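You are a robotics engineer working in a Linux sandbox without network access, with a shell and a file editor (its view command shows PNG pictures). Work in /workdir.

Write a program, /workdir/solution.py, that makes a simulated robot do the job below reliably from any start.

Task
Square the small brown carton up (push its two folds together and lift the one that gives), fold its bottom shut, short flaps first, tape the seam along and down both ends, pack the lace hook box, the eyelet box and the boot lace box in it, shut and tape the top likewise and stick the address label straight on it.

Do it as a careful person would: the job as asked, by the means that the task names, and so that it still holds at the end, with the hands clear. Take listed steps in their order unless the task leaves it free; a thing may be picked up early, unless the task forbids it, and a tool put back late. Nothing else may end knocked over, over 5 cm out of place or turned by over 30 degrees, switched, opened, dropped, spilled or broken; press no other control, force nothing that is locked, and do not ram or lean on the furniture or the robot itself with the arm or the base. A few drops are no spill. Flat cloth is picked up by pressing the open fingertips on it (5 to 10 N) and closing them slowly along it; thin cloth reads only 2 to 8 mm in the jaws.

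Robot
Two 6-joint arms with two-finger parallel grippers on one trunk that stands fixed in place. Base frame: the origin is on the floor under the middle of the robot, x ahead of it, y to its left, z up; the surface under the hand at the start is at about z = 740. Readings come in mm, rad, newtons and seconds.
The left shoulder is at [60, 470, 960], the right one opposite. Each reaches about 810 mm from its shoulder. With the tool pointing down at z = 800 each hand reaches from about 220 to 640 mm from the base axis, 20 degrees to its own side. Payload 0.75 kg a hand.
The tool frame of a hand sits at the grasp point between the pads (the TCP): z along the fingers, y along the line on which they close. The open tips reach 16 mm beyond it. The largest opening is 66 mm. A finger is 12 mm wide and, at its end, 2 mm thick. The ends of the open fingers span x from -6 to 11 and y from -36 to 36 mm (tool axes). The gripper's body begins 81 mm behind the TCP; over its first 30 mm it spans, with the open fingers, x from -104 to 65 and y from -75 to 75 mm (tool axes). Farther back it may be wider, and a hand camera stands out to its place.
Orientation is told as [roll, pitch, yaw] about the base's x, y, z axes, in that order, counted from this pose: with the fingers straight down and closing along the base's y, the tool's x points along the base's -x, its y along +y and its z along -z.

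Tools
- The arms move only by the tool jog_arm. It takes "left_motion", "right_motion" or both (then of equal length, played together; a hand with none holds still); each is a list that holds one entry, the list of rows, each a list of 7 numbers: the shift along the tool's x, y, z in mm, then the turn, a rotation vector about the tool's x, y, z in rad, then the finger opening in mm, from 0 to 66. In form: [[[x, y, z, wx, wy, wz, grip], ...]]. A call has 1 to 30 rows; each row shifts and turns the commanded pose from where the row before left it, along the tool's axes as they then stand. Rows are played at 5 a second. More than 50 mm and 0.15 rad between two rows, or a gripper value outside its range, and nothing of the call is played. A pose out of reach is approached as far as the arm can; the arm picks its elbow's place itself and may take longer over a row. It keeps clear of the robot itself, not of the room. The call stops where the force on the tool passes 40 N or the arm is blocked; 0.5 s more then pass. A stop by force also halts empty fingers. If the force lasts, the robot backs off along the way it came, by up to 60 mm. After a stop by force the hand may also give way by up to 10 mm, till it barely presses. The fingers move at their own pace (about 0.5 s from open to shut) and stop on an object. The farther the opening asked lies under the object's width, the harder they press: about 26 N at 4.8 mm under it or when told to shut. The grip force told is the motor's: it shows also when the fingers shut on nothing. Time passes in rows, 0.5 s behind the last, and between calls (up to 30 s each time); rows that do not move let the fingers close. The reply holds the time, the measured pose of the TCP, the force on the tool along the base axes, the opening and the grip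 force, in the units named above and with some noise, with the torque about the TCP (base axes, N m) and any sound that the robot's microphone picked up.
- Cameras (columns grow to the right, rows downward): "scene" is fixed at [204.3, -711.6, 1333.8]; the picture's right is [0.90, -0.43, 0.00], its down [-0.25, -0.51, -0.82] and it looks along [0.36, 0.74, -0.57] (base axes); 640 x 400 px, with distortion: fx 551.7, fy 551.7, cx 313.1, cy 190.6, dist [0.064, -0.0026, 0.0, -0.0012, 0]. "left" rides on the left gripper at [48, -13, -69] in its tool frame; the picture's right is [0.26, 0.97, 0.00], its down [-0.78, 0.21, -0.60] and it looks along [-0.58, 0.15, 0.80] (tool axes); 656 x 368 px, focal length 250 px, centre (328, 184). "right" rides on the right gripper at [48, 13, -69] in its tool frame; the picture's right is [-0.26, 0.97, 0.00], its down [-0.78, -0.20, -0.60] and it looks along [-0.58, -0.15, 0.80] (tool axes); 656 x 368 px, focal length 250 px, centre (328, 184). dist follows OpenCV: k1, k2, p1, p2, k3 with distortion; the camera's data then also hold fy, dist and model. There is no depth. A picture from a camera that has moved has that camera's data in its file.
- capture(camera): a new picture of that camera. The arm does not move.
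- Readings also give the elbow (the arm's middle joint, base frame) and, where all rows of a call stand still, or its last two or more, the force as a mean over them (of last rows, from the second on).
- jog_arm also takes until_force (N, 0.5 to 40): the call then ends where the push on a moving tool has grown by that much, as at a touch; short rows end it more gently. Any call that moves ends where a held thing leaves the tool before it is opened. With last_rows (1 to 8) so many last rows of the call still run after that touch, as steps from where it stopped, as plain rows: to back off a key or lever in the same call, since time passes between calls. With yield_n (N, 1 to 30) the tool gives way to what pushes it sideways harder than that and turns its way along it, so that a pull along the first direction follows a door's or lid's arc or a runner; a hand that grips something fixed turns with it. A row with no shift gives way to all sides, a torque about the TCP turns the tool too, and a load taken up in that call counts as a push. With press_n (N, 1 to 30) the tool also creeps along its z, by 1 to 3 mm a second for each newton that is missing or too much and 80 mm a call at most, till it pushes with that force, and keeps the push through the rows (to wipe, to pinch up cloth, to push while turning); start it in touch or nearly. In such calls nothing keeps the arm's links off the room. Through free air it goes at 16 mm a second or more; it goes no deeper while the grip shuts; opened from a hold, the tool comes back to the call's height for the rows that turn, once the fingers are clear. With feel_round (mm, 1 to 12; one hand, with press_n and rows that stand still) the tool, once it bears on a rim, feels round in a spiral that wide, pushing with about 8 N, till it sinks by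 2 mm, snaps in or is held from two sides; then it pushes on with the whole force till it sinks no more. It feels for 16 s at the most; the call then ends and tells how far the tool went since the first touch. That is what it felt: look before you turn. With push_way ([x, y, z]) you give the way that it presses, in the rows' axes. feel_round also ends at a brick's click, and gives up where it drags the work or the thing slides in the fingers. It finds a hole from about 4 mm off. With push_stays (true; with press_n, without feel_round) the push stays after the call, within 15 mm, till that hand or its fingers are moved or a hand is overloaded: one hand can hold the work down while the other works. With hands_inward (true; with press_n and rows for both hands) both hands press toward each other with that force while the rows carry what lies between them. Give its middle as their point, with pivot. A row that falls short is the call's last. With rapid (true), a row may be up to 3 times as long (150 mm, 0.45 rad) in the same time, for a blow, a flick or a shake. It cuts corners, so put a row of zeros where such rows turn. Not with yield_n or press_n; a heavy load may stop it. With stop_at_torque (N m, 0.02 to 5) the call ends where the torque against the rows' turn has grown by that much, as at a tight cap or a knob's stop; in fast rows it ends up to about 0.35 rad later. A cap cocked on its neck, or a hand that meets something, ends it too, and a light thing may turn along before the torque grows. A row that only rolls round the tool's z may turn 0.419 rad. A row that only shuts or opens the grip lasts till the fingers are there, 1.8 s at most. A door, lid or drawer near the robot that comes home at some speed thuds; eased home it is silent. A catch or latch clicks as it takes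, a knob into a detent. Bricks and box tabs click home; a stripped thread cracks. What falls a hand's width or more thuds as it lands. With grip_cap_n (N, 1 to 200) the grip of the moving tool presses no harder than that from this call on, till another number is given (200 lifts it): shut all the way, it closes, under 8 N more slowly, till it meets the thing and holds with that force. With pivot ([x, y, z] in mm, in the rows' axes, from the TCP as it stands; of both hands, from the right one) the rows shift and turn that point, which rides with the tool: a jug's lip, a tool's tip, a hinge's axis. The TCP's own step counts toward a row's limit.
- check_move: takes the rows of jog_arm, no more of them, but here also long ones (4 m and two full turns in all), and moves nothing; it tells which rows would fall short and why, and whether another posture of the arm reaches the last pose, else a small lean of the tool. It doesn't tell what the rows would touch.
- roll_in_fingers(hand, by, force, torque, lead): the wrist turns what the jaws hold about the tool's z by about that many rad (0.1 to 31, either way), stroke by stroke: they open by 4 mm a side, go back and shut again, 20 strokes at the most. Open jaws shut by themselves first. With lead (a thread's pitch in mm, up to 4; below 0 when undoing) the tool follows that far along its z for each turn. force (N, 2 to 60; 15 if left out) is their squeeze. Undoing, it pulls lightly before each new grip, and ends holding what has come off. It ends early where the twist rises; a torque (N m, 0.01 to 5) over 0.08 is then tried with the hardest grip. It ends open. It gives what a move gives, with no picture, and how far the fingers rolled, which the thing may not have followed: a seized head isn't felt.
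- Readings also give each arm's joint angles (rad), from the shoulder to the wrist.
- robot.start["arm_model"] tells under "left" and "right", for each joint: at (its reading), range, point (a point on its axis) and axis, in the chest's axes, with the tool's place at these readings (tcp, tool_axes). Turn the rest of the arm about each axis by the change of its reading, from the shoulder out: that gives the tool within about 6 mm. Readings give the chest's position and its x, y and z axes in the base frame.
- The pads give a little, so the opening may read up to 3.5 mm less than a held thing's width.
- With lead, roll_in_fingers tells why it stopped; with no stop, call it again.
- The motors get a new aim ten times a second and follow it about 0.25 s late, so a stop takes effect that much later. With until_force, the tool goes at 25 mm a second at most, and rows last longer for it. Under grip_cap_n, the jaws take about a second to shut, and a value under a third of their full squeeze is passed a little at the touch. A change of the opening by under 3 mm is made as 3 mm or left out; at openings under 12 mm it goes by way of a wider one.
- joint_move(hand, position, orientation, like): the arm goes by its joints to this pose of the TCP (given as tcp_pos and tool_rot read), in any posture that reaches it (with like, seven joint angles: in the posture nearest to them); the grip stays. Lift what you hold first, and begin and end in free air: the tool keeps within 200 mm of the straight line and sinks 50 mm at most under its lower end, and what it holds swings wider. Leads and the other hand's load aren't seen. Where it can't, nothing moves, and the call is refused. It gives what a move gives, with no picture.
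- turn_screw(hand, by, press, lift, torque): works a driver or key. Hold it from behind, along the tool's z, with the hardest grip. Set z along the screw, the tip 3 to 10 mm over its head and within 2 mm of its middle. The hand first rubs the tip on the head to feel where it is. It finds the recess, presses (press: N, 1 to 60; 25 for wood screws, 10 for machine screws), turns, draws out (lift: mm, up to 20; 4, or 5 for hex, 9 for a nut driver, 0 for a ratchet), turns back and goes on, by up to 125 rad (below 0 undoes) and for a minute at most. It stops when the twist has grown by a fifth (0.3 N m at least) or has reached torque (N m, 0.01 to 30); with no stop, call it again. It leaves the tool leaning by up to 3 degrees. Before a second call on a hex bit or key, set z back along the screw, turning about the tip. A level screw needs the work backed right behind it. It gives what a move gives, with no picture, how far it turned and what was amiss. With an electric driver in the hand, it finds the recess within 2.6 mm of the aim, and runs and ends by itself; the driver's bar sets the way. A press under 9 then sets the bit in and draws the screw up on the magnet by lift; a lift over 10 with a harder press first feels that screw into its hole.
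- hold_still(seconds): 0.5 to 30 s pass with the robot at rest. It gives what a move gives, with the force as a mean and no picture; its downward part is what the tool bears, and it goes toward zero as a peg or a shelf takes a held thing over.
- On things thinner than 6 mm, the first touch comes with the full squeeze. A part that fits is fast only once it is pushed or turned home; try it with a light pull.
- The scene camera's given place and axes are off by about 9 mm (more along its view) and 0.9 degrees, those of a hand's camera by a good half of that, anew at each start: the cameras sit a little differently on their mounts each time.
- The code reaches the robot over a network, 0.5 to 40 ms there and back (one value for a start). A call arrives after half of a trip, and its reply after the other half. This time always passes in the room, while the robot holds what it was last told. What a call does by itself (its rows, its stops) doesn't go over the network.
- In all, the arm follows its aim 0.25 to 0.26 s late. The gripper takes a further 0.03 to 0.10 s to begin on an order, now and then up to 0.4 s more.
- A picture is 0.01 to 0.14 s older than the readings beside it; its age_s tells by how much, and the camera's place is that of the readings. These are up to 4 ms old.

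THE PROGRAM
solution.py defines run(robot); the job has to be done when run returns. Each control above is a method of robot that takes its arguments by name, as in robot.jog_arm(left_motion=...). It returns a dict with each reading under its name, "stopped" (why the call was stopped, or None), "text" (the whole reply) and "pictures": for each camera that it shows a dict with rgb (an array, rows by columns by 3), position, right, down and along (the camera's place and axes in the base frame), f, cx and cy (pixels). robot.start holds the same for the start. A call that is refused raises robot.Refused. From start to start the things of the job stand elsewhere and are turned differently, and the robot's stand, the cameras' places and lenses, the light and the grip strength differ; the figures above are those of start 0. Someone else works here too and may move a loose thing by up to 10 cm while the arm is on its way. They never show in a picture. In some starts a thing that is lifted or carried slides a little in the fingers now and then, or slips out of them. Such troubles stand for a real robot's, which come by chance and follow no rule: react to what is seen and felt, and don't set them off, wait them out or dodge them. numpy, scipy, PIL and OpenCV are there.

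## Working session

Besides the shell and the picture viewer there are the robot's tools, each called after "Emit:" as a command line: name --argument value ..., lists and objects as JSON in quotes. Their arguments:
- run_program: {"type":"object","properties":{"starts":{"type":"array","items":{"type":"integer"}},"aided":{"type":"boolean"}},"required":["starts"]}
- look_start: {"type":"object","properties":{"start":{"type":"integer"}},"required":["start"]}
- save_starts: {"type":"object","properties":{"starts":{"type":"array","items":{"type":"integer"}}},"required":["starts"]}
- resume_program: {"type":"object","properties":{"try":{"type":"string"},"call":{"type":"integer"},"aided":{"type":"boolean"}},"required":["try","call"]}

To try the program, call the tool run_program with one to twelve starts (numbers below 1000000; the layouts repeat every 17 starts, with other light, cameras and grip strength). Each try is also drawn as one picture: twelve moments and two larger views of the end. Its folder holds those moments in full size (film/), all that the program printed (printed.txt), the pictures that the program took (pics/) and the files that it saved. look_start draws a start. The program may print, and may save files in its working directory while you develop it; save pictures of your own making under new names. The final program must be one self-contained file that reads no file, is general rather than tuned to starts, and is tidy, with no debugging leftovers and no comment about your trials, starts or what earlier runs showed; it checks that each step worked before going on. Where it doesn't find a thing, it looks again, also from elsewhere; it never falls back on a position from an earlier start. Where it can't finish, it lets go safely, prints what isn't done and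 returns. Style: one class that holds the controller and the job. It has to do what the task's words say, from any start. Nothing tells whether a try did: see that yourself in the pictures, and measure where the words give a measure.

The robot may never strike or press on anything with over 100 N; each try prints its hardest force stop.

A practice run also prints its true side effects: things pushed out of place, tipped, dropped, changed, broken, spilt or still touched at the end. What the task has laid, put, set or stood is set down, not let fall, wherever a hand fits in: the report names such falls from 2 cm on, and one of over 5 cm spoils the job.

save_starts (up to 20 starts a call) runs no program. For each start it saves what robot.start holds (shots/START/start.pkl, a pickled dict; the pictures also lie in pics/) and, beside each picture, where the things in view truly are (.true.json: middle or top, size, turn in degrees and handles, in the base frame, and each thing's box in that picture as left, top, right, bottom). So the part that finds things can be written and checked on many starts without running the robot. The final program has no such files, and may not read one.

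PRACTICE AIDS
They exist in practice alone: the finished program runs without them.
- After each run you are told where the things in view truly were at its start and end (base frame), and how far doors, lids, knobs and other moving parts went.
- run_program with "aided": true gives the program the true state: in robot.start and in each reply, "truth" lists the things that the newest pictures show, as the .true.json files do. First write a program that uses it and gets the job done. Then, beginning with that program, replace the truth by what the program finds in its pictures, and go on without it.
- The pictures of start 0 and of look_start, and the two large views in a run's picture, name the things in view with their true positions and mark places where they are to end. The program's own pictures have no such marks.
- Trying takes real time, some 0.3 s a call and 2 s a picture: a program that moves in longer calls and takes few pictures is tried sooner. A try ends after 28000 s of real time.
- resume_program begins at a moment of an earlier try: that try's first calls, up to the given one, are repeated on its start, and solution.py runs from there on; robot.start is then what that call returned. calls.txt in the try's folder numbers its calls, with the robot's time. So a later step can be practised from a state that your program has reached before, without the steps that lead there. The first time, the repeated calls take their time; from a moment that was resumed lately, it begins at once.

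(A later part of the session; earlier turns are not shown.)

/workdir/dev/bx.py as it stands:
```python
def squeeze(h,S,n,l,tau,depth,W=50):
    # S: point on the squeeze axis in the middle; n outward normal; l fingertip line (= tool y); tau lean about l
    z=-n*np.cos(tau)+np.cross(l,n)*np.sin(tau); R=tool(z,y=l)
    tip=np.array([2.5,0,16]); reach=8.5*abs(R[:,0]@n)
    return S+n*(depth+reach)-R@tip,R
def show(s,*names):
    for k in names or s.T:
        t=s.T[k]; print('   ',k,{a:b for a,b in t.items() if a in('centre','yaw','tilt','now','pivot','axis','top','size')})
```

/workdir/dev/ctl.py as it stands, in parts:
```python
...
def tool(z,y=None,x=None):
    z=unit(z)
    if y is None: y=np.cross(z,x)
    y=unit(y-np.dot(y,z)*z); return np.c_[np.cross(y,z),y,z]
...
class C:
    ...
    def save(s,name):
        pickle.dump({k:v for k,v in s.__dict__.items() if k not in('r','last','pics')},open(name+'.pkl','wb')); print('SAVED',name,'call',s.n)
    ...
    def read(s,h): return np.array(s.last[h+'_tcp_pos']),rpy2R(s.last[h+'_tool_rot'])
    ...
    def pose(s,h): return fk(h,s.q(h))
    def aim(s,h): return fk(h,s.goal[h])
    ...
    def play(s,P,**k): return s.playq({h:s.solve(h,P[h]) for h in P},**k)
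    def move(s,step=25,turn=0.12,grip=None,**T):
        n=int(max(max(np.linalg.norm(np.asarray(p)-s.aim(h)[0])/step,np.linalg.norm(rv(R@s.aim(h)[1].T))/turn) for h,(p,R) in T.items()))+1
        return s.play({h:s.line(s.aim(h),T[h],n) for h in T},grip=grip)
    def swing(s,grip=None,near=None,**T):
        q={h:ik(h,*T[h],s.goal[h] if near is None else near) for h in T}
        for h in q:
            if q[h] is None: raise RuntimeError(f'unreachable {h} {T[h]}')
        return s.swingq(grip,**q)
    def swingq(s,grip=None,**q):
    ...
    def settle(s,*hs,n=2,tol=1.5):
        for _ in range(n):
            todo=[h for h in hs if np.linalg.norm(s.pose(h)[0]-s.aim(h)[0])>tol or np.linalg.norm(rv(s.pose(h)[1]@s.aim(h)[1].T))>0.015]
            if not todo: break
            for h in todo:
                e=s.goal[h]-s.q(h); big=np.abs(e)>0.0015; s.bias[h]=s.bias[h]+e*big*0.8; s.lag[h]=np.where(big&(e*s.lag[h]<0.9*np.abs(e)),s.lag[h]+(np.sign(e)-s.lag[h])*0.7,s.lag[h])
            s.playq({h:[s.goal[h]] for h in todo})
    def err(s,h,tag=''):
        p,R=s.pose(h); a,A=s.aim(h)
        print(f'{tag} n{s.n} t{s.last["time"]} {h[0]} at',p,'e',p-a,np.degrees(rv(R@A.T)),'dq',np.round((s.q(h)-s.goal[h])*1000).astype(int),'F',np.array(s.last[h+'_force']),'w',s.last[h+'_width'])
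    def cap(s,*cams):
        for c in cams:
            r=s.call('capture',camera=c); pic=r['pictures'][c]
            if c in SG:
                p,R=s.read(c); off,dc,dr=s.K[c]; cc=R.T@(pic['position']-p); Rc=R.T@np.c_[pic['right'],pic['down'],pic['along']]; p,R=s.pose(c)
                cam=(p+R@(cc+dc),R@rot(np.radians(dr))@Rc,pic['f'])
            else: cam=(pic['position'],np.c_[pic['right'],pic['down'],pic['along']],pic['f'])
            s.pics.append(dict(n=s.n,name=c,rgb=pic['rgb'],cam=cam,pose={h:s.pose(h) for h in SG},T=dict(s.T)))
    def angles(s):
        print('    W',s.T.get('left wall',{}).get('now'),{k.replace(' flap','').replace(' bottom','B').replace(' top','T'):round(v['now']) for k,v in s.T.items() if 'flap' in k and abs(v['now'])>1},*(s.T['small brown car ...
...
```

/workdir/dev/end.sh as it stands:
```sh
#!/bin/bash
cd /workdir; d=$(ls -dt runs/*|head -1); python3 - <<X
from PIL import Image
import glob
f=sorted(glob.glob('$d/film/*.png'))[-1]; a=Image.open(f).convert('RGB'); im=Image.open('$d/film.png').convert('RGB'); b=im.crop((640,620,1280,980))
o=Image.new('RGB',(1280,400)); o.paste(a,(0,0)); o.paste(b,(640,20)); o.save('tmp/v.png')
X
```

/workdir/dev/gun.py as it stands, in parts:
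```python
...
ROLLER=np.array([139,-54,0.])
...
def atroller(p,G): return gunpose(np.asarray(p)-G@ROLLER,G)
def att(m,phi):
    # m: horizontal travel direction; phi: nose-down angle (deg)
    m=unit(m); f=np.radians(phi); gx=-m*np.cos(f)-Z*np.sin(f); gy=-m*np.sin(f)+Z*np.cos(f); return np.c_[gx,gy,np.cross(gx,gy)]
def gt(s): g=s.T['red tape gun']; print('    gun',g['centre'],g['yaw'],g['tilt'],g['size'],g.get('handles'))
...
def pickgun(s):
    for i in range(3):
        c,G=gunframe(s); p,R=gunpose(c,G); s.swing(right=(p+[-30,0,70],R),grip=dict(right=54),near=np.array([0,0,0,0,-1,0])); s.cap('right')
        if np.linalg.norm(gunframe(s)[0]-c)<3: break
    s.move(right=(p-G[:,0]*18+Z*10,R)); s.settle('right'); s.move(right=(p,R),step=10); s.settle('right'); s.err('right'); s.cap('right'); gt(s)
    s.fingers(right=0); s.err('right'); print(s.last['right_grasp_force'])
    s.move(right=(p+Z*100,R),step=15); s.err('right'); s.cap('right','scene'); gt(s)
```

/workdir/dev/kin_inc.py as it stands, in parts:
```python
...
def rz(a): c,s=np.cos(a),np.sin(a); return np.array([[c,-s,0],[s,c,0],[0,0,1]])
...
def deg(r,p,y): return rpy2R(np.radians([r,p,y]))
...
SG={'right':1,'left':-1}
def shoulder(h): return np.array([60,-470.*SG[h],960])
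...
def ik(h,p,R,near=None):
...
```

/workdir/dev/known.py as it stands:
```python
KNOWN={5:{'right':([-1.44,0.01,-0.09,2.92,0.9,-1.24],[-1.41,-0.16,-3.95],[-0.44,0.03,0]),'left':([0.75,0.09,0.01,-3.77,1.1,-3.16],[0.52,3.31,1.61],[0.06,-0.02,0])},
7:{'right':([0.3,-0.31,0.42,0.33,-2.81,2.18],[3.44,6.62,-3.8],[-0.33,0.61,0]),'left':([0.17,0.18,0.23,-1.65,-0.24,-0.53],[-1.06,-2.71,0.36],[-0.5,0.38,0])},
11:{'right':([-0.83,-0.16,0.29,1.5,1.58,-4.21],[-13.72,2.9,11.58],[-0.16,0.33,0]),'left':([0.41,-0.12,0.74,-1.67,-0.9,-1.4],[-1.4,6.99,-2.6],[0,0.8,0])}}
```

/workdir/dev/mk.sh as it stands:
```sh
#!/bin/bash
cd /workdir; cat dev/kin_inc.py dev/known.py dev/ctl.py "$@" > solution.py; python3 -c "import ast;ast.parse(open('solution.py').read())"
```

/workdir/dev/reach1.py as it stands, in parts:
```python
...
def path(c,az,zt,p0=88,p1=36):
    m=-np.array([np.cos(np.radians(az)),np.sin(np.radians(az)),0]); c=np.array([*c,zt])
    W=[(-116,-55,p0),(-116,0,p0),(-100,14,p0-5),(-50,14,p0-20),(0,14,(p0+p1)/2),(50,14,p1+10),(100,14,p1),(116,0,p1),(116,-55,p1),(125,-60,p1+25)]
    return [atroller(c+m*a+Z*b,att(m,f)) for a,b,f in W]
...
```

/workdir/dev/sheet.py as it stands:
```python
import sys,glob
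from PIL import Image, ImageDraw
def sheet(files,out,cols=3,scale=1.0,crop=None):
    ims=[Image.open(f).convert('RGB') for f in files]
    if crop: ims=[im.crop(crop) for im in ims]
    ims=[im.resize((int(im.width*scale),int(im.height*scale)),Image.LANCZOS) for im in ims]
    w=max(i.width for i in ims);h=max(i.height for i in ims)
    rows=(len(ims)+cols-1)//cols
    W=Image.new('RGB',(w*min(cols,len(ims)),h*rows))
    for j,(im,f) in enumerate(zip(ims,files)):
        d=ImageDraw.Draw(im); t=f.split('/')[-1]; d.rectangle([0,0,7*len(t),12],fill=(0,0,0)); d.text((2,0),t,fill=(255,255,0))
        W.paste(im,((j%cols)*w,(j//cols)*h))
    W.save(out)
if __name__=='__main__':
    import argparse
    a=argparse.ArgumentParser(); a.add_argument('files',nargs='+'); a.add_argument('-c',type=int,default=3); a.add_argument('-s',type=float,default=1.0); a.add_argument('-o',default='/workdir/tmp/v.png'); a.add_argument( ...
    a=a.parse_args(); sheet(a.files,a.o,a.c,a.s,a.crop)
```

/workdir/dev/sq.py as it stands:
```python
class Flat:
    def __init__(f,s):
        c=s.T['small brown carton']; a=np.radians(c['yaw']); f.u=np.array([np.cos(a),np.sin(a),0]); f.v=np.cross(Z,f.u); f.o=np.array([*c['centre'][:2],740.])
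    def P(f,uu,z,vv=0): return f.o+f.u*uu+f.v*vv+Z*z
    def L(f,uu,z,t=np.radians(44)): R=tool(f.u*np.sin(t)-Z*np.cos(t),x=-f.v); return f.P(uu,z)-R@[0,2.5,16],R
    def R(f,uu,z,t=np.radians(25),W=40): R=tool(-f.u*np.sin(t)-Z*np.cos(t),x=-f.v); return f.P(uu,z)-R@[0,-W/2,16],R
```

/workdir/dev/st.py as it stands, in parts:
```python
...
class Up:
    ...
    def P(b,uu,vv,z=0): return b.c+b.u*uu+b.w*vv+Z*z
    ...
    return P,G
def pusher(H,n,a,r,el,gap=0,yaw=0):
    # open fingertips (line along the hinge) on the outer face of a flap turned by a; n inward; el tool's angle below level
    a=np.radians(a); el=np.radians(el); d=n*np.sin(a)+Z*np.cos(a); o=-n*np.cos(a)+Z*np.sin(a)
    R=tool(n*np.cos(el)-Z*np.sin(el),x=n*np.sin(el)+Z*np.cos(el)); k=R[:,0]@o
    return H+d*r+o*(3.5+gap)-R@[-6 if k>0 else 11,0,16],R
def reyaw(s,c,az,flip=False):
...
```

View /workdir/tmp/v.png

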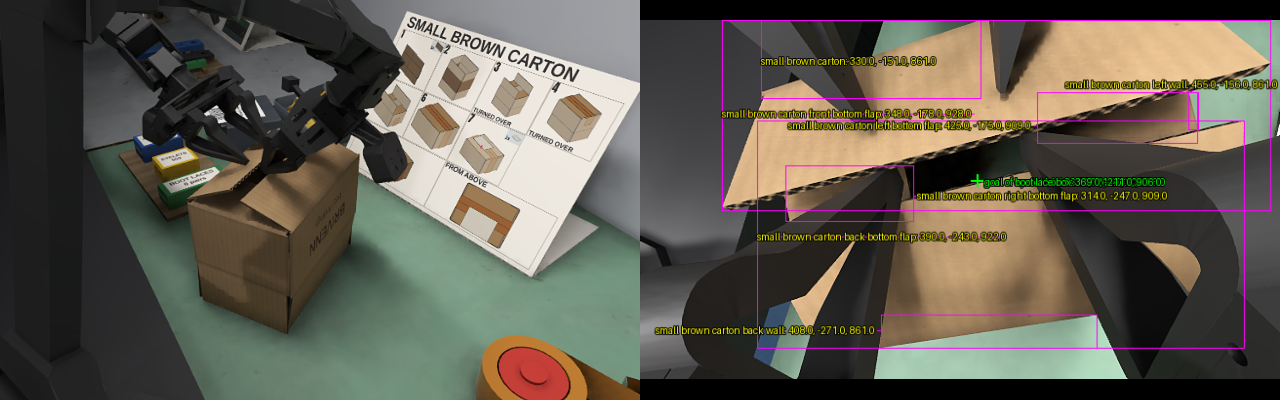

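```bash
cd /workdir
cat >> dev/st.py <<'E'
def twotips(b,uu,vv,z,el,yaw):
    d=rz(np.radians(yaw))@b.v; el=np.radians(el); R=tool(d*np.cos(el)-Z*np.sin(el),x=d*np.sin(el)+Z*np.cos(el))
    return b.P(uu,vv,z)-R@[-2,0,17],R
E
sed -i 's/R@\[-6 if k>0 else 11,0,16\]/R@[-2 if k>0 else 8,0,17]/' dev/st.py
cat > dev/e17.py <<'E'
def job(robot,box):
    s=C(robot,state='/workdir/runs/033_start5/a.pkl'); box.append(s)
    b=Up(s); print(b.c)
    def look(t):
        s.cap('scene'); print(t,s.last['time'],np.array(s.last['left_force']),np.array(s.last['right_force']),*(s.pose(h)[0]-s.aim(h)[0] for h in ('left','right'))); s.angles()
    def both(a,c,r=50,gap=0): return dict(left=pusher(b.P(35,-70),b.v,a,r,np.interp(a,[0,90],[30,38]),gap),right=pusher(b.P(-10,70),-b.v,c,r-5*c/90,np.interp(c,[0,90],[45,55]),gap))
    def arc(a0,a1,c0,c1):
        n=int(max(abs(a1-a0),abs(c1-c0))/5)+2; T=[both(a,c) for a,c in zip(np.linspace(a0,a1,n),np.linspace(c0,c1,n))]
        s.play({h:[t[h] for t in T] for h in SG}); look((a1,c1))
    s.swing(**both(0,0,110,50),grip=dict(left=50,right=50)); s.move(**both(0,0,50,15)); s.settle('left','right')
    arc(0,35,0,35); arc(35,20,35,70); arc(20,15,70,100); arc(15,60,100,100); arc(60,98,100,100)
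    b=Up(s); s.save('a')
    s.move(left=twotips(b,55,-14,-3,38,-30),step=8,turn=.06); look('yaw'); s.move(left=twotips(b,58,2,-3,38,-35),step=5); look('cross')
    p,R=s.aim('right'); s.move(right=(p+Z*90+b.v*40,R)); look('rel'); s.cap('right','left'); s.save('b')
E
dev/mk.sh dev/sq.py dev/bx.py dev/st.py dev/e17.py
```

```text
(no output)
```

Emit:
resume_program --try "033_start5" --call 141 --aided true

```text
start 5: the program ran to its end; ended at 305 s after 13 calls; force stops 0; side effects: findings back bottom is still touched; findings front bottom is still touched; picture: runs/035_start5/film.png
truly, at the start (base frame, mm): small brown carton middle [405.0, -157.0, 742.0], turned -93.0 degrees; lace hook box middle [316.0, 203.0, 766.0], turned -86.0 degrees; small brown carton inside top [361.0, -155.0, 813.0], turned -93.0 degrees; eyelet box middle [321.0, 117.0, 765.0], turned -86.0 degrees; boot lace box middle [327.0, 33.0, 764.0], turned -86.0 degrees; address label middle [461.0, 171.0, 815.0], turned -101.0 degrees; small brown carton back wall middle [398.0, -297.0, 751.0], turned to 178.0 degrees (shut 90.0, open 0.0); small brown carton left wall middle [407.0, -127.0, 748.0], turned to 2.0 degrees (shut 90.0, open 0.0); small brown carton left bottom flap middle [325.0, -122.0, 748.0], turned to 0.0 degrees (shut 90.0, open 0.0); small brown carton front bottom flap middle [319.0, -152.0, 742.0], turned to 0.0 degrees (shut 90.0, open 0.0); small brown carton back bottom flap middle [312.0, -292.0, 751.0], turned to 0.0 degrees (shut 90.0, open 0.0); small brown carton right wall middle [396.0, -327.0, 744.0], turned to 2.0 degrees (shut 90.0, open 0.0); small brown carton right bottom flap middle [314.0, -322.0, 744.0],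 turned to -0.0 degrees (shut 90.0, open 0.0); small brown carton left top flap middle [489.0, -131.0, 748.0], turned to 0.0 degrees (shut 90.0, open 0.0); small brown carton front top flap middle [492.0, -162.0, 742.0], turned to 0.0 degrees (shut 90.0, open 0.0); small brown carton back top flap middle [484.0, -301.0, 751.0], turned to 0.0 degrees (shut 90.0, open 0.0)
truly, at the end (base frame, mm): small brown carton middle [313.0, -126.0, 861.0], turned -147.0 degrees; lace hook box middle [316.0, 203.0, 766.0], turned -86.0 degrees; small brown carton inside top [351.0, -187.0, 906.0], turned -147.0 degrees; eyelet box middle [321.0, 117.0, 765.0], turned -86.0 degrees; boot lace box middle [326.0, 34.0, 764.0], turned -86.0 degrees; address label middle [461.0, 171.0, 815.0], turned -101.0 degrees; small brown carton back bottom flap middle [371.0, -217.0, 912.0], turned to 90.3 degrees (shut 90.0, open 0.0); small brown carton front bottom flap middle [332.0, -156.0, 912.0], turned to 90.3 degrees (shut 90.0, open 0.0); small brown carton right bottom flap middle [296.0, -222.0, 908.0], turned to 90.0 degrees (shut 90.0, open 0.0); small brown carton left bottom flap middle [407.0, -151.0, 908.0], turned to 90.0 degrees (shut 90.0, open 0.0); small brown carton back wall middle [391.0, -247.0, 861.0], turned to 89.9 degrees (shut 90.0, open 0.0); small brown carton right wall middle [266.0, -242.0, 861.0], turned to 90.1 degrees (shut 90.0, open 0.0); small brown carton left wall middle [437.0, -132.0, 861.0], turned to 90.1 degrees (shut 90.0, open 0.0); small brown carton back top flap middle [391.0, -248.0, 775.0], turned to -1.4 degrees (shut 90.0, open 0.0); small brown carton front top flap middle [314.0, -129.0, 775.0], turned to 4.8 degrees (shut 90.0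, open 0.0); small brown carton right top flap middle [266.0, -241.0, 779.0], turned to 0.1 degrees (shut 90.0, open 0.0)
truly, parts that move: small brown carton back wall turns from 90 (shut) to 0 (open) degrees: 178 at the start, 89.9 to 178 on the way, 89.9 at the end; small brown carton left wall turns from 90 (shut) to 0 (open) degrees: 2 at the start, 2 to 90.2 on the way, 90.1 at the end; small brown carton left bottom flap turns from 90 (shut) to 0 (open) degrees: 0 at the start, 0 to 90 on the way, 90 at the end; small brown carton front bottom flap turns from 90 (shut) to 0 (open) degrees: 0 at the start, 0 to 90.3 on the way, 90.3 at the end; small brown carton back bottom flap turns from 90 (shut) to 0 (open) degrees: 0 at the start, -1 to 90.3 on the way, 90.3 at the end; small brown carton right wall turns from 90 (shut) to 0 (open) degrees: 2 at the start, 2 to 90.2 on the way, 90.1 at the end; small brown carton right bottom flap turns from 90 (shut) to 0 (open) degrees: -0 at the start, -0 to 90 on the way, 90 at the end; small brown carton left top flap turns from 90 (shut) to 0 (open) degrees: 0 at the start, 0 to 0 on the way, 0 at the end
[ 356.4 -191.8  911. ]
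(35, 35) 295.3 [-9.5 25.5  1.3] [17.5 -4.   1. ] [-7.2 -0.6 -4.2] [ 5.4 -8.8 -0.2]
    W 89.8 {'leftB': 86, 'frontB': 34, 'backB': 32, 'rightB': 85, 'frontT': 1, 'backT': 2} [319.0, -137.0, 863.0] -147.0 91
(20, 70) 297.7 [  1.5 -14.2  -0.2] [13.7 -3.   6.8] [-5.6 -2.1 -2.7] [ 5.2 -6.3  3.2]
    W 90.1 {'leftB': 87, 'frontB': 32, 'backB': 55, 'rightB': 87, 'frontT': 10} [313.0, -127.0, 860.0] -147.0 90
(15, 100) 299.8 [  2.  -15.6   0.4] [ 5.5 -2.8 12.4] [-5.3 -1.8 -1.7] [ 2.7 -2.7  6.7]
    W 90.2 {'leftB': 90, 'frontB': 26, 'backB': 90, 'rightB': 90, 'frontT': 10} [313.0, -127.0, 861.0] -147.0 90
(60, 100) 302.5 [-8.3 22.4  1.7] [ 4.9 -5.4 14.3] [-6.1 -0.8  2.7] [ 4.  -4.7  6.6]
    W 90.1 {'leftB': 90, 'frontB': 62, 'backB': 90, 'rightB': 90, 'frontT': 2, 'backT': 1} [314.0, -129.0, 861.0] -147.0 90
(98, 100) 304.9 [-3.9 10.5  6.4] [ 2.9 -2.3 10.8] [ 0.1 -0.8  8.3] [ 1.5 -1.6  6.7]
    W 90.1 {'leftB': 90, 'frontB': 90, 'backB': 90, 'rightB': 90, 'frontT': 5, 'backT': -1} [313.0, -126.0, 861.0] -147.0 90
SAVED a call 154
ERR unreachable left [ 305.8 -186.7  919.8] [[ 0.2 -0.9  0.3]
 [-0.6 -0.3 -0.7]
 [ 0.8 -0.  -0.6]]
```

```bash
cd /workdir; dev/end.sh
```

```text
(no output)
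```

View /workdir/tmp/v.png

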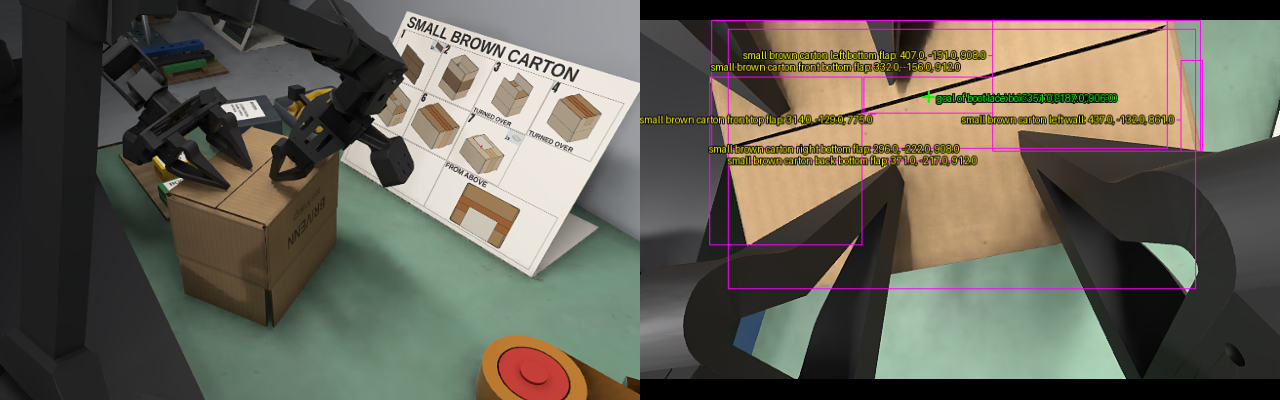

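```bash
cd /workdir
python3 - <<'E'
s=open('/workdir/dev/st.py').read()
s=s.replace("def pusher(H,n,a,r,el,gap=0,yaw=0):","def pusher(H,n,a,r,el,gap=0,up=1):").replace("x=n*np.sin(el)+Z*np.cos(el)); k=","x=up*(n*np.sin(el)+Z*np.cos(el))); k=")
s=s.replace("x=d*np.sin(el)+Z*np.cos(el))\n    return b.P(uu,vv,z)-R@[-2,0,17],R","x=-d*np.sin(el)-Z*np.cos(el))\n    return b.P(uu,vv,z)-R@[8,0,17],R")
open('/workdir/dev/st.py','w').write(s)
s=open('/workdir/dev/e17.py').read()
s=s.replace("np.interp(a,[0,90],[30,38]),gap)","np.interp(a,[0,90],[38,40]),gap,-1)").replace("-3,38,","-3,40,")
open('/workdir/dev/e17.py','w').write(s)
E
dev/mk.sh dev/sq.py dev/bx.py dev/st.py dev/e17.py
```

```text
(no output)
```

Emit:
resume_program --try "033_start5" --call 141 --aided true

```text
start 5: the program ran to its end; ended at 311 s after 22 calls; force stops 0; side effects: findings back bottom is still touched; findings front bottom is still touched; picture: runs/036_start5/film.png
truly, at the start (base frame, mm): small brown carton middle [405.0, -157.0, 742.0], turned -93.0 degrees; lace hook box middle [316.0, 203.0, 766.0], turned -86.0 degrees; small brown carton inside top [361.0, -155.0, 813.0], turned -93.0 degrees; eyelet box middle [321.0, 117.0, 765.0], turned -86.0 degrees; boot lace box middle [327.0, 33.0, 764.0], turned -86.0 degrees; address label middle [461.0, 171.0, 815.0], turned -101.0 degrees; small brown carton back wall middle [398.0, -297.0, 751.0], turned to 178.0 degrees (shut 90.0, open 0.0); small brown carton left wall middle [407.0, -127.0, 748.0], turned to 2.0 degrees (shut 90.0, open 0.0); small brown carton left bottom flap middle [325.0, -122.0, 748.0], turned to 0.0 degrees (shut 90.0, open 0.0); small brown carton front bottom flap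 middle [319.0, -152.0, 742.0], turned to 0.0 degrees (shut 90.0, open 0.0); small brown carton back bottom flap middle [312.0, -292.0, 751.0], turned to 0.0 degrees (shut 90.0, open 0.0); small brown carton right wall middle [396.0, -327.0, 744.0], turned to 2.0 degrees (shut 90.0, open 0.0); small brown carton right bottom flap middle [314.0, -322.0, 744.0], turned to -0.0 degrees (shut 90.0, open 0.0); small brown carton left top flap middle [489.0, -131.0, 748.0], turned to 0.0 degrees (shut 90.0, open 0.0); small brown carton front top flap middle [492.0, -162.0, 742.0], turned to 0.0 degrees (shut 90.0, open 0.0); small brown carton back top flap middle [484.0, -301.0, 751.0], turned to 0.0 degrees (shut 90.0, open 0.0)
truly, at the end (base frame, mm): small brown carton middle [315.0, -127.0, 861.0], turned -146.0 degrees; lace hook box middle [316.0, 203.0, 766.0], turned -86.0 degrees; small brown carton inside top [355.0, -187.0, 906.0], turned -146.0 degrees; eyelet box middle [321.0, 117.0, 765.0], turned -86.0 degrees; boot lace box middle [326.0, 34.0, 764.0], turned -86.0 degrees; small brown carton right bottom flap middle [299.0, -225.0, 908.0], turned to 89.7 degrees (shut 90.0, open 0.0); small brown carton front bottom flap middle [335.0, -157.0, 912.0], turned to 89.7 degrees (shut 90.0, open 0.0); small brown carton back bottom flap middle [372.0, -219.0, 912.0], turned to 89.5 degrees (shut 90.0, open 0.0); small brown carton right wall middle [268.0, -244.0, 861.0], turned to 88.6 degrees (shut 90.0, open 0.0); small brown carton back wall middle [392.0, -249.0, 861.0], turned to 91.4 degrees (shut 90.0, open 0.0); small brown carton left bottom flap middle [408.0, -151.0, 908.0], turned to 89.7 degrees (shut 90.0, open 0.0); small brown carton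 right top flap middle [268.0, -244.0, 779.0], turned to 0.1 degrees (shut 90.0, open 0.0); small brown carton left wall middle [438.0, -132.0, 861.0], turned to 88.6 degrees (shut 90.0, open 0.0); small brown carton back top flap middle [391.0, -247.0, 775.0], turned to 2.5 degrees (shut 90.0, open 0.0); goods board middle [321.0, 119.0, 744.0], turned -86.0 degrees; carton leaflet middle [741.0, -184.0, 873.0], turned -81.0 degrees
truly, parts that move: small brown carton back wall turns from 90 (shut) to 0 (open) degrees: 178 at the start, 90.4 to 178 on the way, 91.4 at the end; small brown carton left wall turns from 90 (shut) to 0 (open) degrees: 2 at the start, 2 to 89.6 on the way, 88.6 at the end; small brown carton left bottom flap turns from 90 (shut) to 0 (open) degrees: 0 at the start, 0 to 90 on the way, 89.7 at the end; small brown carton front bottom flap turns from 90 (shut) to 0 (open) degrees: 0 at the start, 0 to 90.3 on the way, 89.7 at the end; small brown carton back bottom flap turns from 90 (shut) to 0 (open) degrees: 0 at the start, -1 to 90.3 on the way, 89.5 at the end; small brown carton right wall turns from 90 (shut) to 0 (open) degrees: 2 at the start, 2 to 89.6 on the way, 88.6 at the end; small brown carton right bottom flap turns from 90 (shut) to 0 (open) degrees: -0 at the start, -0 to 90 on the way, 89.7 at the end; small brown carton left top flap turns from 90 (shut) to 0 (open) degrees: 0 at the start, 0 to 0 on the way, 0 at the end
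[ 356.4 -191.8  911. ]
(35, 35) 295.9 [-9.7 24.8  0.6] [18.1 -4.4  3.6] [-4.4 -0.9  1.2] [ 6.7 -9.5 -0.6]
    W 89.3 {'leftB': 86, 'frontB': 36, 'backB': 25, 'rightB': 84, 'frontT': 2} [319.0, -133.0, 861.0] -147.0 90
(20, 70) 298.3 [  3.6 -17.5   2.6] [13.9 -2.5  6.8] [-3.6 -1.8 -4. ] [ 5.4 -6.5  1.5]
    W 89.5 {'leftB': 87, 'frontB': 35, 'backB': 56, 'rightB': 88, 'frontT': 9, 'backT': -1} [313.0, -124.0, 861.0] -147.0 90
(15, 100) 300.4 [  3.7 -17.    1.4] [ 4.9 -4.4 16.3] [-3.7 -1.9 -3.2] [ 3.2 -2.5  6.3]
    W 89.5 {'leftB': 90, 'frontB': 30, 'backB': 90, 'rightB': 90, 'frontT': 9, 'backT': -1} [313.0, -124.0, 861.0] -147.0 90
(60, 100) 303.1 [-9.6 23.9  1.3] [ 4.4 -7.2 16.5] [-3.2 -1.2  3. ] [ 4.4 -4.8  6.4]
    W 89.6 {'leftB': 90, 'frontB': 64, 'backB': 90, 'rightB': 90, 'frontT': 7} [315.0, -127.0, 861.0] -147.0 90
(98, 100) 305.5 [ 2.1 -6.8  9.5] [ 2.5 -4.1 13.9] [ 0.5 -1.7  8.5] [ 2.5 -1.6  6.4]
    W 89.6 {'leftB': 90, 'frontB': 90, 'backB': 90, 'rightB': 90, 'frontT': 9, 'backT': -2} [313.0, -123.0, 861.0] -147.0 90
SAVED a call 155
yaw 307.8 [-9.6 19.   4. ] [ 1.9 -4.1 14.6] [ 1.  -1.9  8.3] [ 2.  -0.6  6.5]
    W 89.6 {'leftB': 90, 'frontB': 90, 'backB': 90, 'rightB': 90, 'frontT': 10, 'backT': -2} [312.0, -123.0, 861.0] -147.0 90
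cross 309.1 [-11.7  21.5   3.2] [ 2.  -4.7 14.8] [-0.2 -1.8  8.3] [ 1.9 -0.5  6.5]
    W 89.6 {'leftB': 90, 'frontB': 90, 'backB': 90, 'rightB': 90, 'frontT': 10, 'backT': -3} [312.0, -123.0, 861.0] -147.0 90
rel 310.5 [-10.3  17.8   4.2] [-0.6  0.4 -7.1] [ 0.1 -2.3  9. ] [-0.7 -0.6 -3.5]
    W 88.6 {'leftB': 90, 'frontB': 90, 'backB': 90, 'rightB': 90, 'frontT': 5, 'backT': 2} [315.0, -127.0, 861.0] -146.0 90
SAVED b call 163
```

```bash
cd /workdir; dev/end.sh
```

```text
(no output)
```

View /workdir/tmp/v.png

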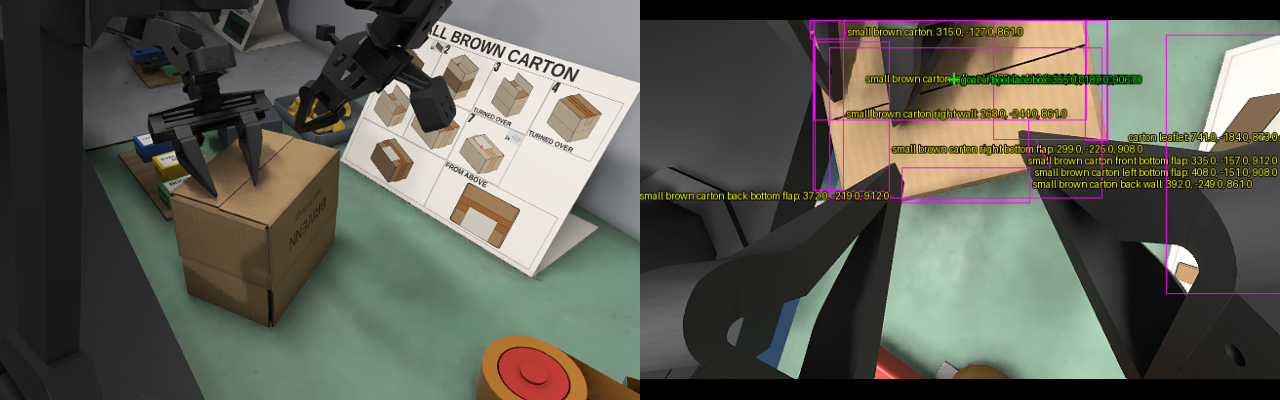

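```bash
cd /workdir
cat dev/og.py; ls runs/00[6-9]*/pics.pkl runs/01*/pics.pkl; ls tmp
```

```text
import pickle,sys,numpy as np,cv2
def ortho(rgb,cam,o,ex,ey,xr,yr,s,grid=20):
    c,R,f=cam; X,Y=np.meshgrid(np.arange(xr[0],xr[1],1/s),np.arange(yr[1],yr[0],-1/s)); d=(np.asarray(o)+X[...,None]*ex+Y[...,None]*ey-c)@R
    cx,cy=(328,184) if rgb.shape[1]==656 else (313,190)
    u=(d[...,0]/d[...,2]*f+cx-.5).astype('f'); v=(d[...,1]/d[...,2]*f+cy-.5).astype('f'); u[d[...,2]<1]=-9
    im=cv2.remap(rgb,u,v,cv2.INTER_CUBIC); ov=im.copy()
    for x in range(int(np.ceil(xr[0]/grid))*grid,xr[1],grid): X=int((x-xr[0])*s); cv2.line(ov,(X,0),(X,im.shape[0]),(255,255,255),1); cv2.putText(im,str(x),(X+1,10),0,0.33,(255,255,0))
    for y in range(int(np.ceil(yr[0]/grid))*grid,yr[1],grid): Y=int((yr[1]-y)*s); cv2.line(ov,(0,Y),(im.shape[1],Y),(255,255,255),1); cv2.putText(im,str(y),(0,Y-1),0,0.33,(255,255,0))
    return cv2.addWeighted(im,0.75,ov,0.25,0)
runs/006_start5/pics.pkl
runs/007_start5/pics.pkl
runs/008_start5/pics.pkl
runs/009_start5/pics.pkl
runs/010_start5/pics.pkl
runs/011_start5/pics.pkl
runs/012_start5/pics.pkl
runs/013_start5/pics.pkl
runs/014_start5/pics.pkl
runs/015_start5/pics.pkl
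runs/016_start5/pics.pkl
runs/017_start5/pics.pkl
runs/018_start5/pics.pkl
runs/019_start5/pics.pkl
cal.pkl
s0big.png
sheet0.png
sheet1.png
sheet_left.png
sheet_right.png
v.png
```

```bash
cd /workdir; python3 - <<'E'
import pickle
for r in (6,7,8,9,10,11,12,13,14,15,16):
    P=pickle.load(open(f'runs/{r:03d}_start5/pics.pkl','rb')); print(r,[(i,p['name'][0],p['n']) for i,p in enumerate(P)])
E
python3 dev/sheet.py $(ls runs/015_start5/pics/*_left.png runs/016_start5/pics/*_left.png runs/014_start5/pics/*_left.png | grep -v 000_ | head -6) -c 3 -s 0.8
```

```text
6 [(0, 's', 5), (1, 'l', 6), (2, 'r', 7), (3, 's', 12), (4, 'l', 13), (5, 'r', 14), (6, 's', 16), (7, 's', 18), (8, 's', 20), (9, 's', 22), (10, 's', 24), (11, 's', 26), (12, 's', 28), (13, 's', 30), (14, 's', 32), (15, 's', 34), (16, 's', 36), (17, 's', 38)]
7 [(0, 's', 6), (1, 's', 13), (2, 's', 15), (3, 's', 17), (4, 's', 20), (5, 's', 22), (6, 's', 24), (7, 's', 26), (8, 's', 28), (9, 's', 30), (10, 's', 32), (11, 's', 35), (12, 's', 37)]
8 [(0, 'r', 2), (1, 's', 3), (2, 'r', 5), (3, 'r', 7), (4, 'r', 9), (5, 'r', 11), (6, 'r', 13), (7, 'r', 15), (8, 'r', 18), (9, 'r', 20), (10, 'r', 22)]
9 [(0, 'r', 2), (1, 'r', 4), (2, 'r', 10), (3, 'r', 13), (4, 's', 14)]
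10 [(0, 'r', 2), (1, 'r', 4), (2, 'r', 9), (3, 'r', 12), (4, 's', 13)]
11 [(0, 'r', 2), (1, 'r', 4), (2, 'r', 11), (3, 'r', 14), (4, 's', 15), (5, 's', 20), (6, 'r', 21)]
12 [(0, 'r', 2), (1, 'r', 4), (2, 'r', 11), (3, 'r', 14), (4, 's', 15)]
13 [(0, 's', 21), (1, 'r', 22)]
14 [(0, 's', 21), (1, 'r', 22), (2, 'l', 24), (3, 'l', 29), (4, 's', 30), (5, 'l', 32), (6, 's', 33), (7, 'l', 35), (8, 's', 36), (9, 'l', 38), (10, 's', 39), (11, 'l', 41), (12, 's', 42)]
15 [(0, 'l', 30), (1, 's', 31), (2, 'l', 33), (3, 's', 34), (4, 'l', 36), (5, 's', 37), (6, 'l', 39), (7, 's', 40), (8, 'l', 42), (9, 's', 43)]
16 [(0, 'l', 46), (1, 's', 47), (2, 'l', 53), (3, 's', 54), (4, 'l', 60), (5, 's', 61), (6, 'l', 68), (7, 's', 69)]
```

View /workdir/tmp/v.png

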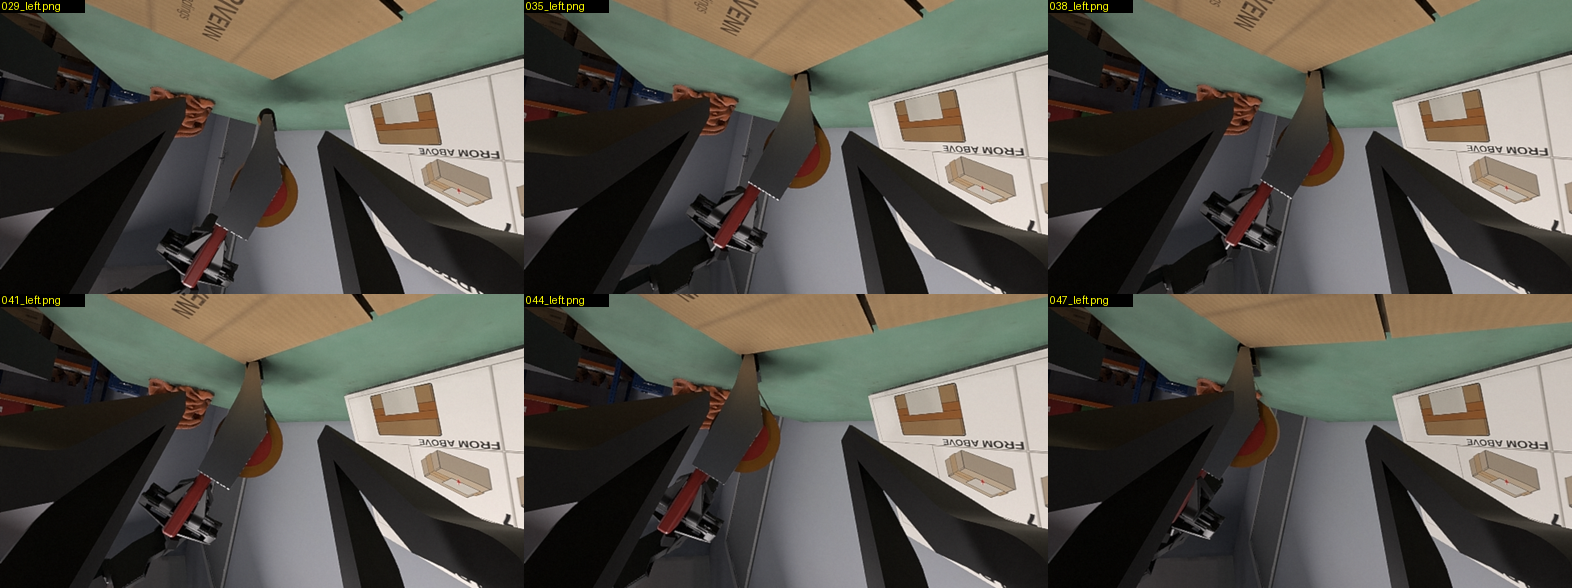

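```bash
cd /workdir; python3 - <<'E'
import pickle,sys,numpy as np,cv2
sys.path.insert(0,'dev'); from og import ortho
P=pickle.load(open('runs/008_start5/pics.pkl','rb')); out=[]
for i in (2,3,4,5,6,7,8,9):
    p=P[i]; g=p['T']['red tape gun']; a=np.radians(g['yaw']); gx=np.array([np.cos(a),np.sin(a),0]); gy=np.array([-gx[1],gx[0],0])
    print(i,np.round(np.c_[gx,gy,[0,0,1]].T@(p['cam'][0]-g['centre'])))
    out.append(p['rgb'])
im=np.vstack([np.hstack(out[:4]),np.hstack(out[4:])]); cv2.imwrite('tmp/v.png',cv2.resize(im,None,fx=.62,fy=.62,interpolation=cv2.INTER_AREA)[...,::-1])
E
```

```text
2 [  9.  33. 170.]
3 [-74.  19. 162.]
4 [-166.    5.  166.]
5 [ 50. -92. 132.]
6 [ 42.  96. 131.]
7 [ 68. -69. 136.]
8 [ 78. -44. 146.]
9 [-29.   3. 131.]
```

View /workdir/tmp/v.png

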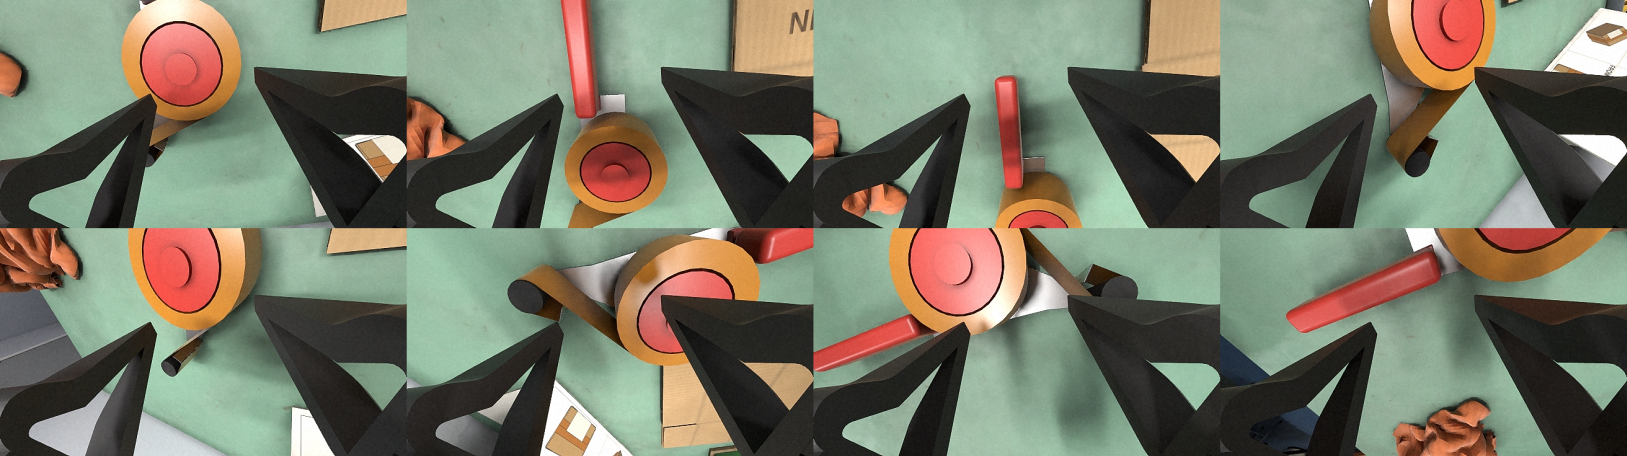

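```bash
cd /workdir; sed -n '/^def job/,$p' runs/014_start5/solution.py; python3 - <<'E'
exec(open('/workdir/dev/kin_inc.py').read()); exec(open('dev/known.py').read()); exec(open('dev/ctl.py').read()); exec(open('dev/gun.py').read())
m=-np.array([np.cos(np.radians(34)),np.sin(np.radians(34)),0]); c=np.array([354,-188,914.]); q=np.array([0,0,0,0,1,0.])
for a,b,f in [(-135,-50,78),(-116,-50,78),(-116,0,76),(-100,12,72),(-50,12,65),(0,12,60),(50,12,50),(100,12,40),(116,0,38),(116,-50,38),(116,-50,55)]:
    p,R=atroller(c+m*a+Z*b,att(m,f)); w=p-200*R[:,2]; n=ik('right',p,R,q); print(a,b,f,'wrist',w,round(np.linalg.norm(w-shoulder('right'))),None if n is None else np.degrees(n))
E
```

```text
def job(robot,box):
    s=C(robot,state='/workdir/runs/012_start5/a.pkl'); box.append(s)
    G=att([-1,-0.3,0],70); q=ik('right',*atroller([520,-420,830],G)); q0=s.goal['right']; s.swingq(right=np.r_[q0[0],q[1:3],q0[3],-0.3,q0[5]]); s.swingq(right=q)
    s.move(right=atroller([520,-420,810],G)); s.err('right'); s.settle('right'); s.err('right'); s.cap('scene','right'); gt(s); print('expect',np.array([520,-420,810])-G@ROLLER)
    lookat(s,'left',[480,-440,780],[400,-150,860]); s.err('left'); s.cap('left'); s.save('b')
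    for z in (770,755,748,740):
        s.move(right=atroller([520,-420,z],G),step=8); s.err('right',z)
    s.cap('left','scene'); gt(s)
    for d in (20,40,80,120):
        s.move(right=atroller([520-d,-420-.3*d,740],G),step=8); s.err('right',d); s.cap('left','scene'); gt(s)
    s.save('c')
-135 -50 78 wrist [ 493.6 -228.6 1237.3] 568 [29.1 29.4 51.9 35.9 90.1 84.2]
-116 -50 78 wrist [ 477.8 -239.2 1237.3] 552 [28.9 24.4 60.  35.9 87.7 82.1]
-116 0 76 wrist [ 467.  -246.5 1285.6] 567 [28.8 23.2 52.6 36.2 93.1 86. ]
-100 12 72 wrist [ 432.4 -269.9 1292.8] 538 [28.3 13.4 66.1 36.6 87.2 81.1]
-50 12 65 wrist [ 354.4 -322.5 1280.2] 459 [26.6 -5.7 92.7 39.1 76.7 70.9]
0 12 60 wrist [ 287.7 -367.5 1268. ] 397 [ 24.2 -20.8 109.6  41.6  73.   64.5]
50 12 50 wrist [ 199.  -427.3 1235.8] 312 [ 17.1 -41.6 129.4  47.6  71.8  52.9]
100 12 40 wrist [ 115.6 -483.6 1194.3] 241 [-13.7 -62.8 144.4  58.5  94.5  32.8]
116 0 38 wrist [  94.7 -497.6 1172.9] 217 [-38.5 -67.  149.3  60.2 114.7  18.6]
116 -50 38 wrist [  94.7 -497.6 1122.9] 169 [-38.5 -68.  159.   57.1 110.2  10.5]
116 -50 55 wrist [ 167.3 -448.7 1191.2] 256 [ 11.2 -49.8 141.4  46.9  76.7  49.4]
```

```bash
cd /workdir; cat > dev/e18.py <<'E'
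def job(robot,box):
    s=C(robot,state='/workdir/runs/036_start5/b.pkl'); box.append(s)
    s.swing(right=(np.array([380,-480,1000.]),deg(0,0,0)))
    pickgun(s); b=Up(s); m=b.u
    def at(a,z,f): return atroller(b.P(a,0,3.5+z),att(m,f))
    p,R=s.aim('right'); s.move(right=(p+Z*100,R))
    q=ik('right',*atroller(b.P(-60,160,40),att(m,70))); q0=s.goal['right']; s.swingq(right=np.r_[q0[0],q[1:3],q0[3],-0.3,q0[5]]); s.swingq(right=q)
    s.move(right=atroller(b.P(-140,100,0),att(m,75))); s.move(right=at(-135,-45,78)); s.settle('right'); s.save('a')
    def look(t): s.cap('scene'); s.err('right',t); s.angles()
    look('off'); gt(s); print('expect',b.P(-135,0,3.5-45)-att(m,78)@ROLLER)
    s.move(right=at(-108,-45,78),step=6); look('press')
    s.move(right=at(-108,0,76),step=6); look('up')
    s.play({'right':[at(-103.5-6*np.cos(t),6*np.sin(t),76-3*t) for t in np.radians([20,45,70,90])]}); look('corner')
    s.move(right=at(-60,6,66),step=6); look('top'); s.move(right=at(-20,6,62),step=6); look('top'); s.save('b')
E
dev/mk.sh dev/sq.py dev/bx.py dev/st.py dev/gun.py dev/e18.py
```

```text
(no output)
```

Emit:
resume_program --try "036_start5" --call 163 --aided true

```text
start 5: the program ran to its end; ended at 316 s after 2 calls; force stops 0; side effects: findings back bottom is still touched; findings front bottom is still touched; picture: runs/037_start5/film.png
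truly, at the start (base frame, mm): small brown carton middle [405.0, -157.0, 742.0], turned -93.0 degrees; lace hook box middle [316.0, 203.0, 766.0], turned -86.0 degrees; small brown carton inside top [361.0, -155.0, 813.0], turned -93.0 degrees; eyelet box middle [321.0, 117.0, 765.0], turned -86.0 degrees; boot lace box middle [327.0, 33.0, 764.0], turned -86.0 degrees; address label middle [461.0, 171.0, 815.0], turned -101.0 degrees; small brown carton back wall middle [398.0, -297.0, 751.0], turned to 178.0 degrees (shut 90.0, open 0.0); small brown carton left wall middle [407.0, -127.0, 748.0], turned to 2.0 degrees (shut 90.0, open 0.0); small brown carton left bottom flap middle [325.0, -122.0, 748.0], turned to 0.0 degrees (shut 90.0, open 0.0); small brown carton front bottom flap middle [319.0, -152.0, 742.0], turned to 0.0 degrees (shut 90.0, open 0.0); small brown carton back bottom flap middle [312.0, -292.0, 751.0], turned to 0.0 degrees (shut 90.0, open 0.0); small brown carton right wall middle [396.0, -327.0, 744.0], turned to 2.0 degrees (shut 90.0, open 0.0); small brown carton right bottom flap middle [314.0, -322.0, 744.0], turned to -0.0 degrees (shut 90.0, open 0.0); small brown carton left top flap middle [489.0, -131.0, 748.0], turned to 0.0 degrees (shut 90.0, open 0.0); small brown carton front top flap middle [492.0, -162.0, 742.0], turned to 0.0 degrees (shut 90.0, open 0.0); small brown carton back top flap middle [484.0, -301.0, 751.0], turned to 0.0 degrees (shut 90.0, open 0.0)
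truly, at the end (base frame, mm): small brown carton middle [315.0, -127.0, 861.0], turned -146.0 degrees; lace hook box middle [316.0, 203.0, 766.0], turned -86.0 degrees; small brown carton inside top [355.0, -187.0, 906.0], turned -146.0 degrees; eyelet box middle [321.0, 117.0, 765.0], turned -86.0 degrees; boot lace box middle [326.0, 34.0, 764.0], turned -86.0 degrees; small brown carton right bottom flap middle [299.0, -225.0, 908.0], turned to 89.6 degrees (shut 90.0, open 0.0); small brown carton front bottom flap middle [335.0, -157.0, 913.0], turned to 89.1 degrees (shut 90.0, open 0.0); small brown carton back bottom flap middle [372.0, -219.0, 913.0], turned to 88.7 degrees (shut 90.0, open 0.0); small brown carton right wall middle [269.0, -244.0, 861.0], turned to 88.6 degrees (shut 90.0, open 0.0); red tape gun middle [472.0, -548.0, 769.0], turned -10.0 degrees; small brown carton back wall middle [392.0, -249.0, 861.0], turned to 91.4 degrees (shut 90.0, open 0.0); small brown carton right top flap middle [268.0, -244.0, 779.0], turned to 0.1 degrees (shut 90.0, open 0.0); small brown carton back top flap middle [391.0, -247.0, 775.0], turned to 2.5 degrees (shut 90.0, open 0.0); orange t-shirt middle [407.0, -897.0, 784.0], its own corners (two of the hem, then the upper outer ends) [[501.0, -889.0, 744.0], [396.0, -917.0, 742.0], [487.0, -768.0, 752.0], [476.0, -957.0, 741.0]], the middle of its top edge [296.0, -865.0, 744.0], 12% lying open; goods board middle [321.0, 119.0, 744.0], turned -86.0 degrees; carton leaflet middle [741.0, -184.0, 873.0], turned -81.0 degrees
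truly, parts that move: small brown carton back wall turns from 90 (shut) to 0 (open) degrees: 178 at the start, 90.4 to 178 on the way, 91.4 at the end; small brown carton left wall turns from 90 (shut) to 0 (open) degrees: 2 at the start, 2 to 89.6 on the way, 88.6 at the end; small brown carton left bottom flap turns from 90 (shut) to 0 (open) degrees: 0 at the start, 0 to 90 on the way, 89.6 at the end; small brown carton front bottom flap turns from 90 (shut) to 0 (open) degrees: 0 at the start, 0 to 90.3 on the way, 89.1 at the end; small brown carton back bottom flap turns from 90 (shut) to 0 (open) degrees: 0 at the start, -1 to 90.3 on the way, 88.7 at the end; small brown carton right wall turns from 90 (shut) to 0 (open) degrees: 2 at the start, 2 to 89.6 on the way, 88.6 at the end; small brown carton right bottom flap turns from 90 (shut) to 0 (open) degrees: -0 at the start, -0 to 90 on the way, 89.6 at the end; small brown carton left top flap turns from 90 (shut) to 0 (open) degrees: 0 at the start, 0 to 0 on the way, 0 at the end
  !! 165 ["right hand out of reach, approached as far as the arm can: row 12 (row 12: the arm can't take that pose from this posture; short by 8.0 mm and 0.052 rad)"]
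ERR STOPPED None
```

```bash
cd /workdir; python3 dev/sheet.py $(ls $(ls -dt runs/*|head -1)/pics/*scene.png | tail -6) -c 3 -s 1.2 --crop 120 0 500 300
```

```text
ls: cannot access 'runs/037_start5/pics/*scene.png': No such file or directory
usage: sheet.py [-h] [-c C] [-s S] [-o O] [--crop CROP CROP CROP CROP]
                files [files ...]
sheet.py: error: the following arguments are required: files
```

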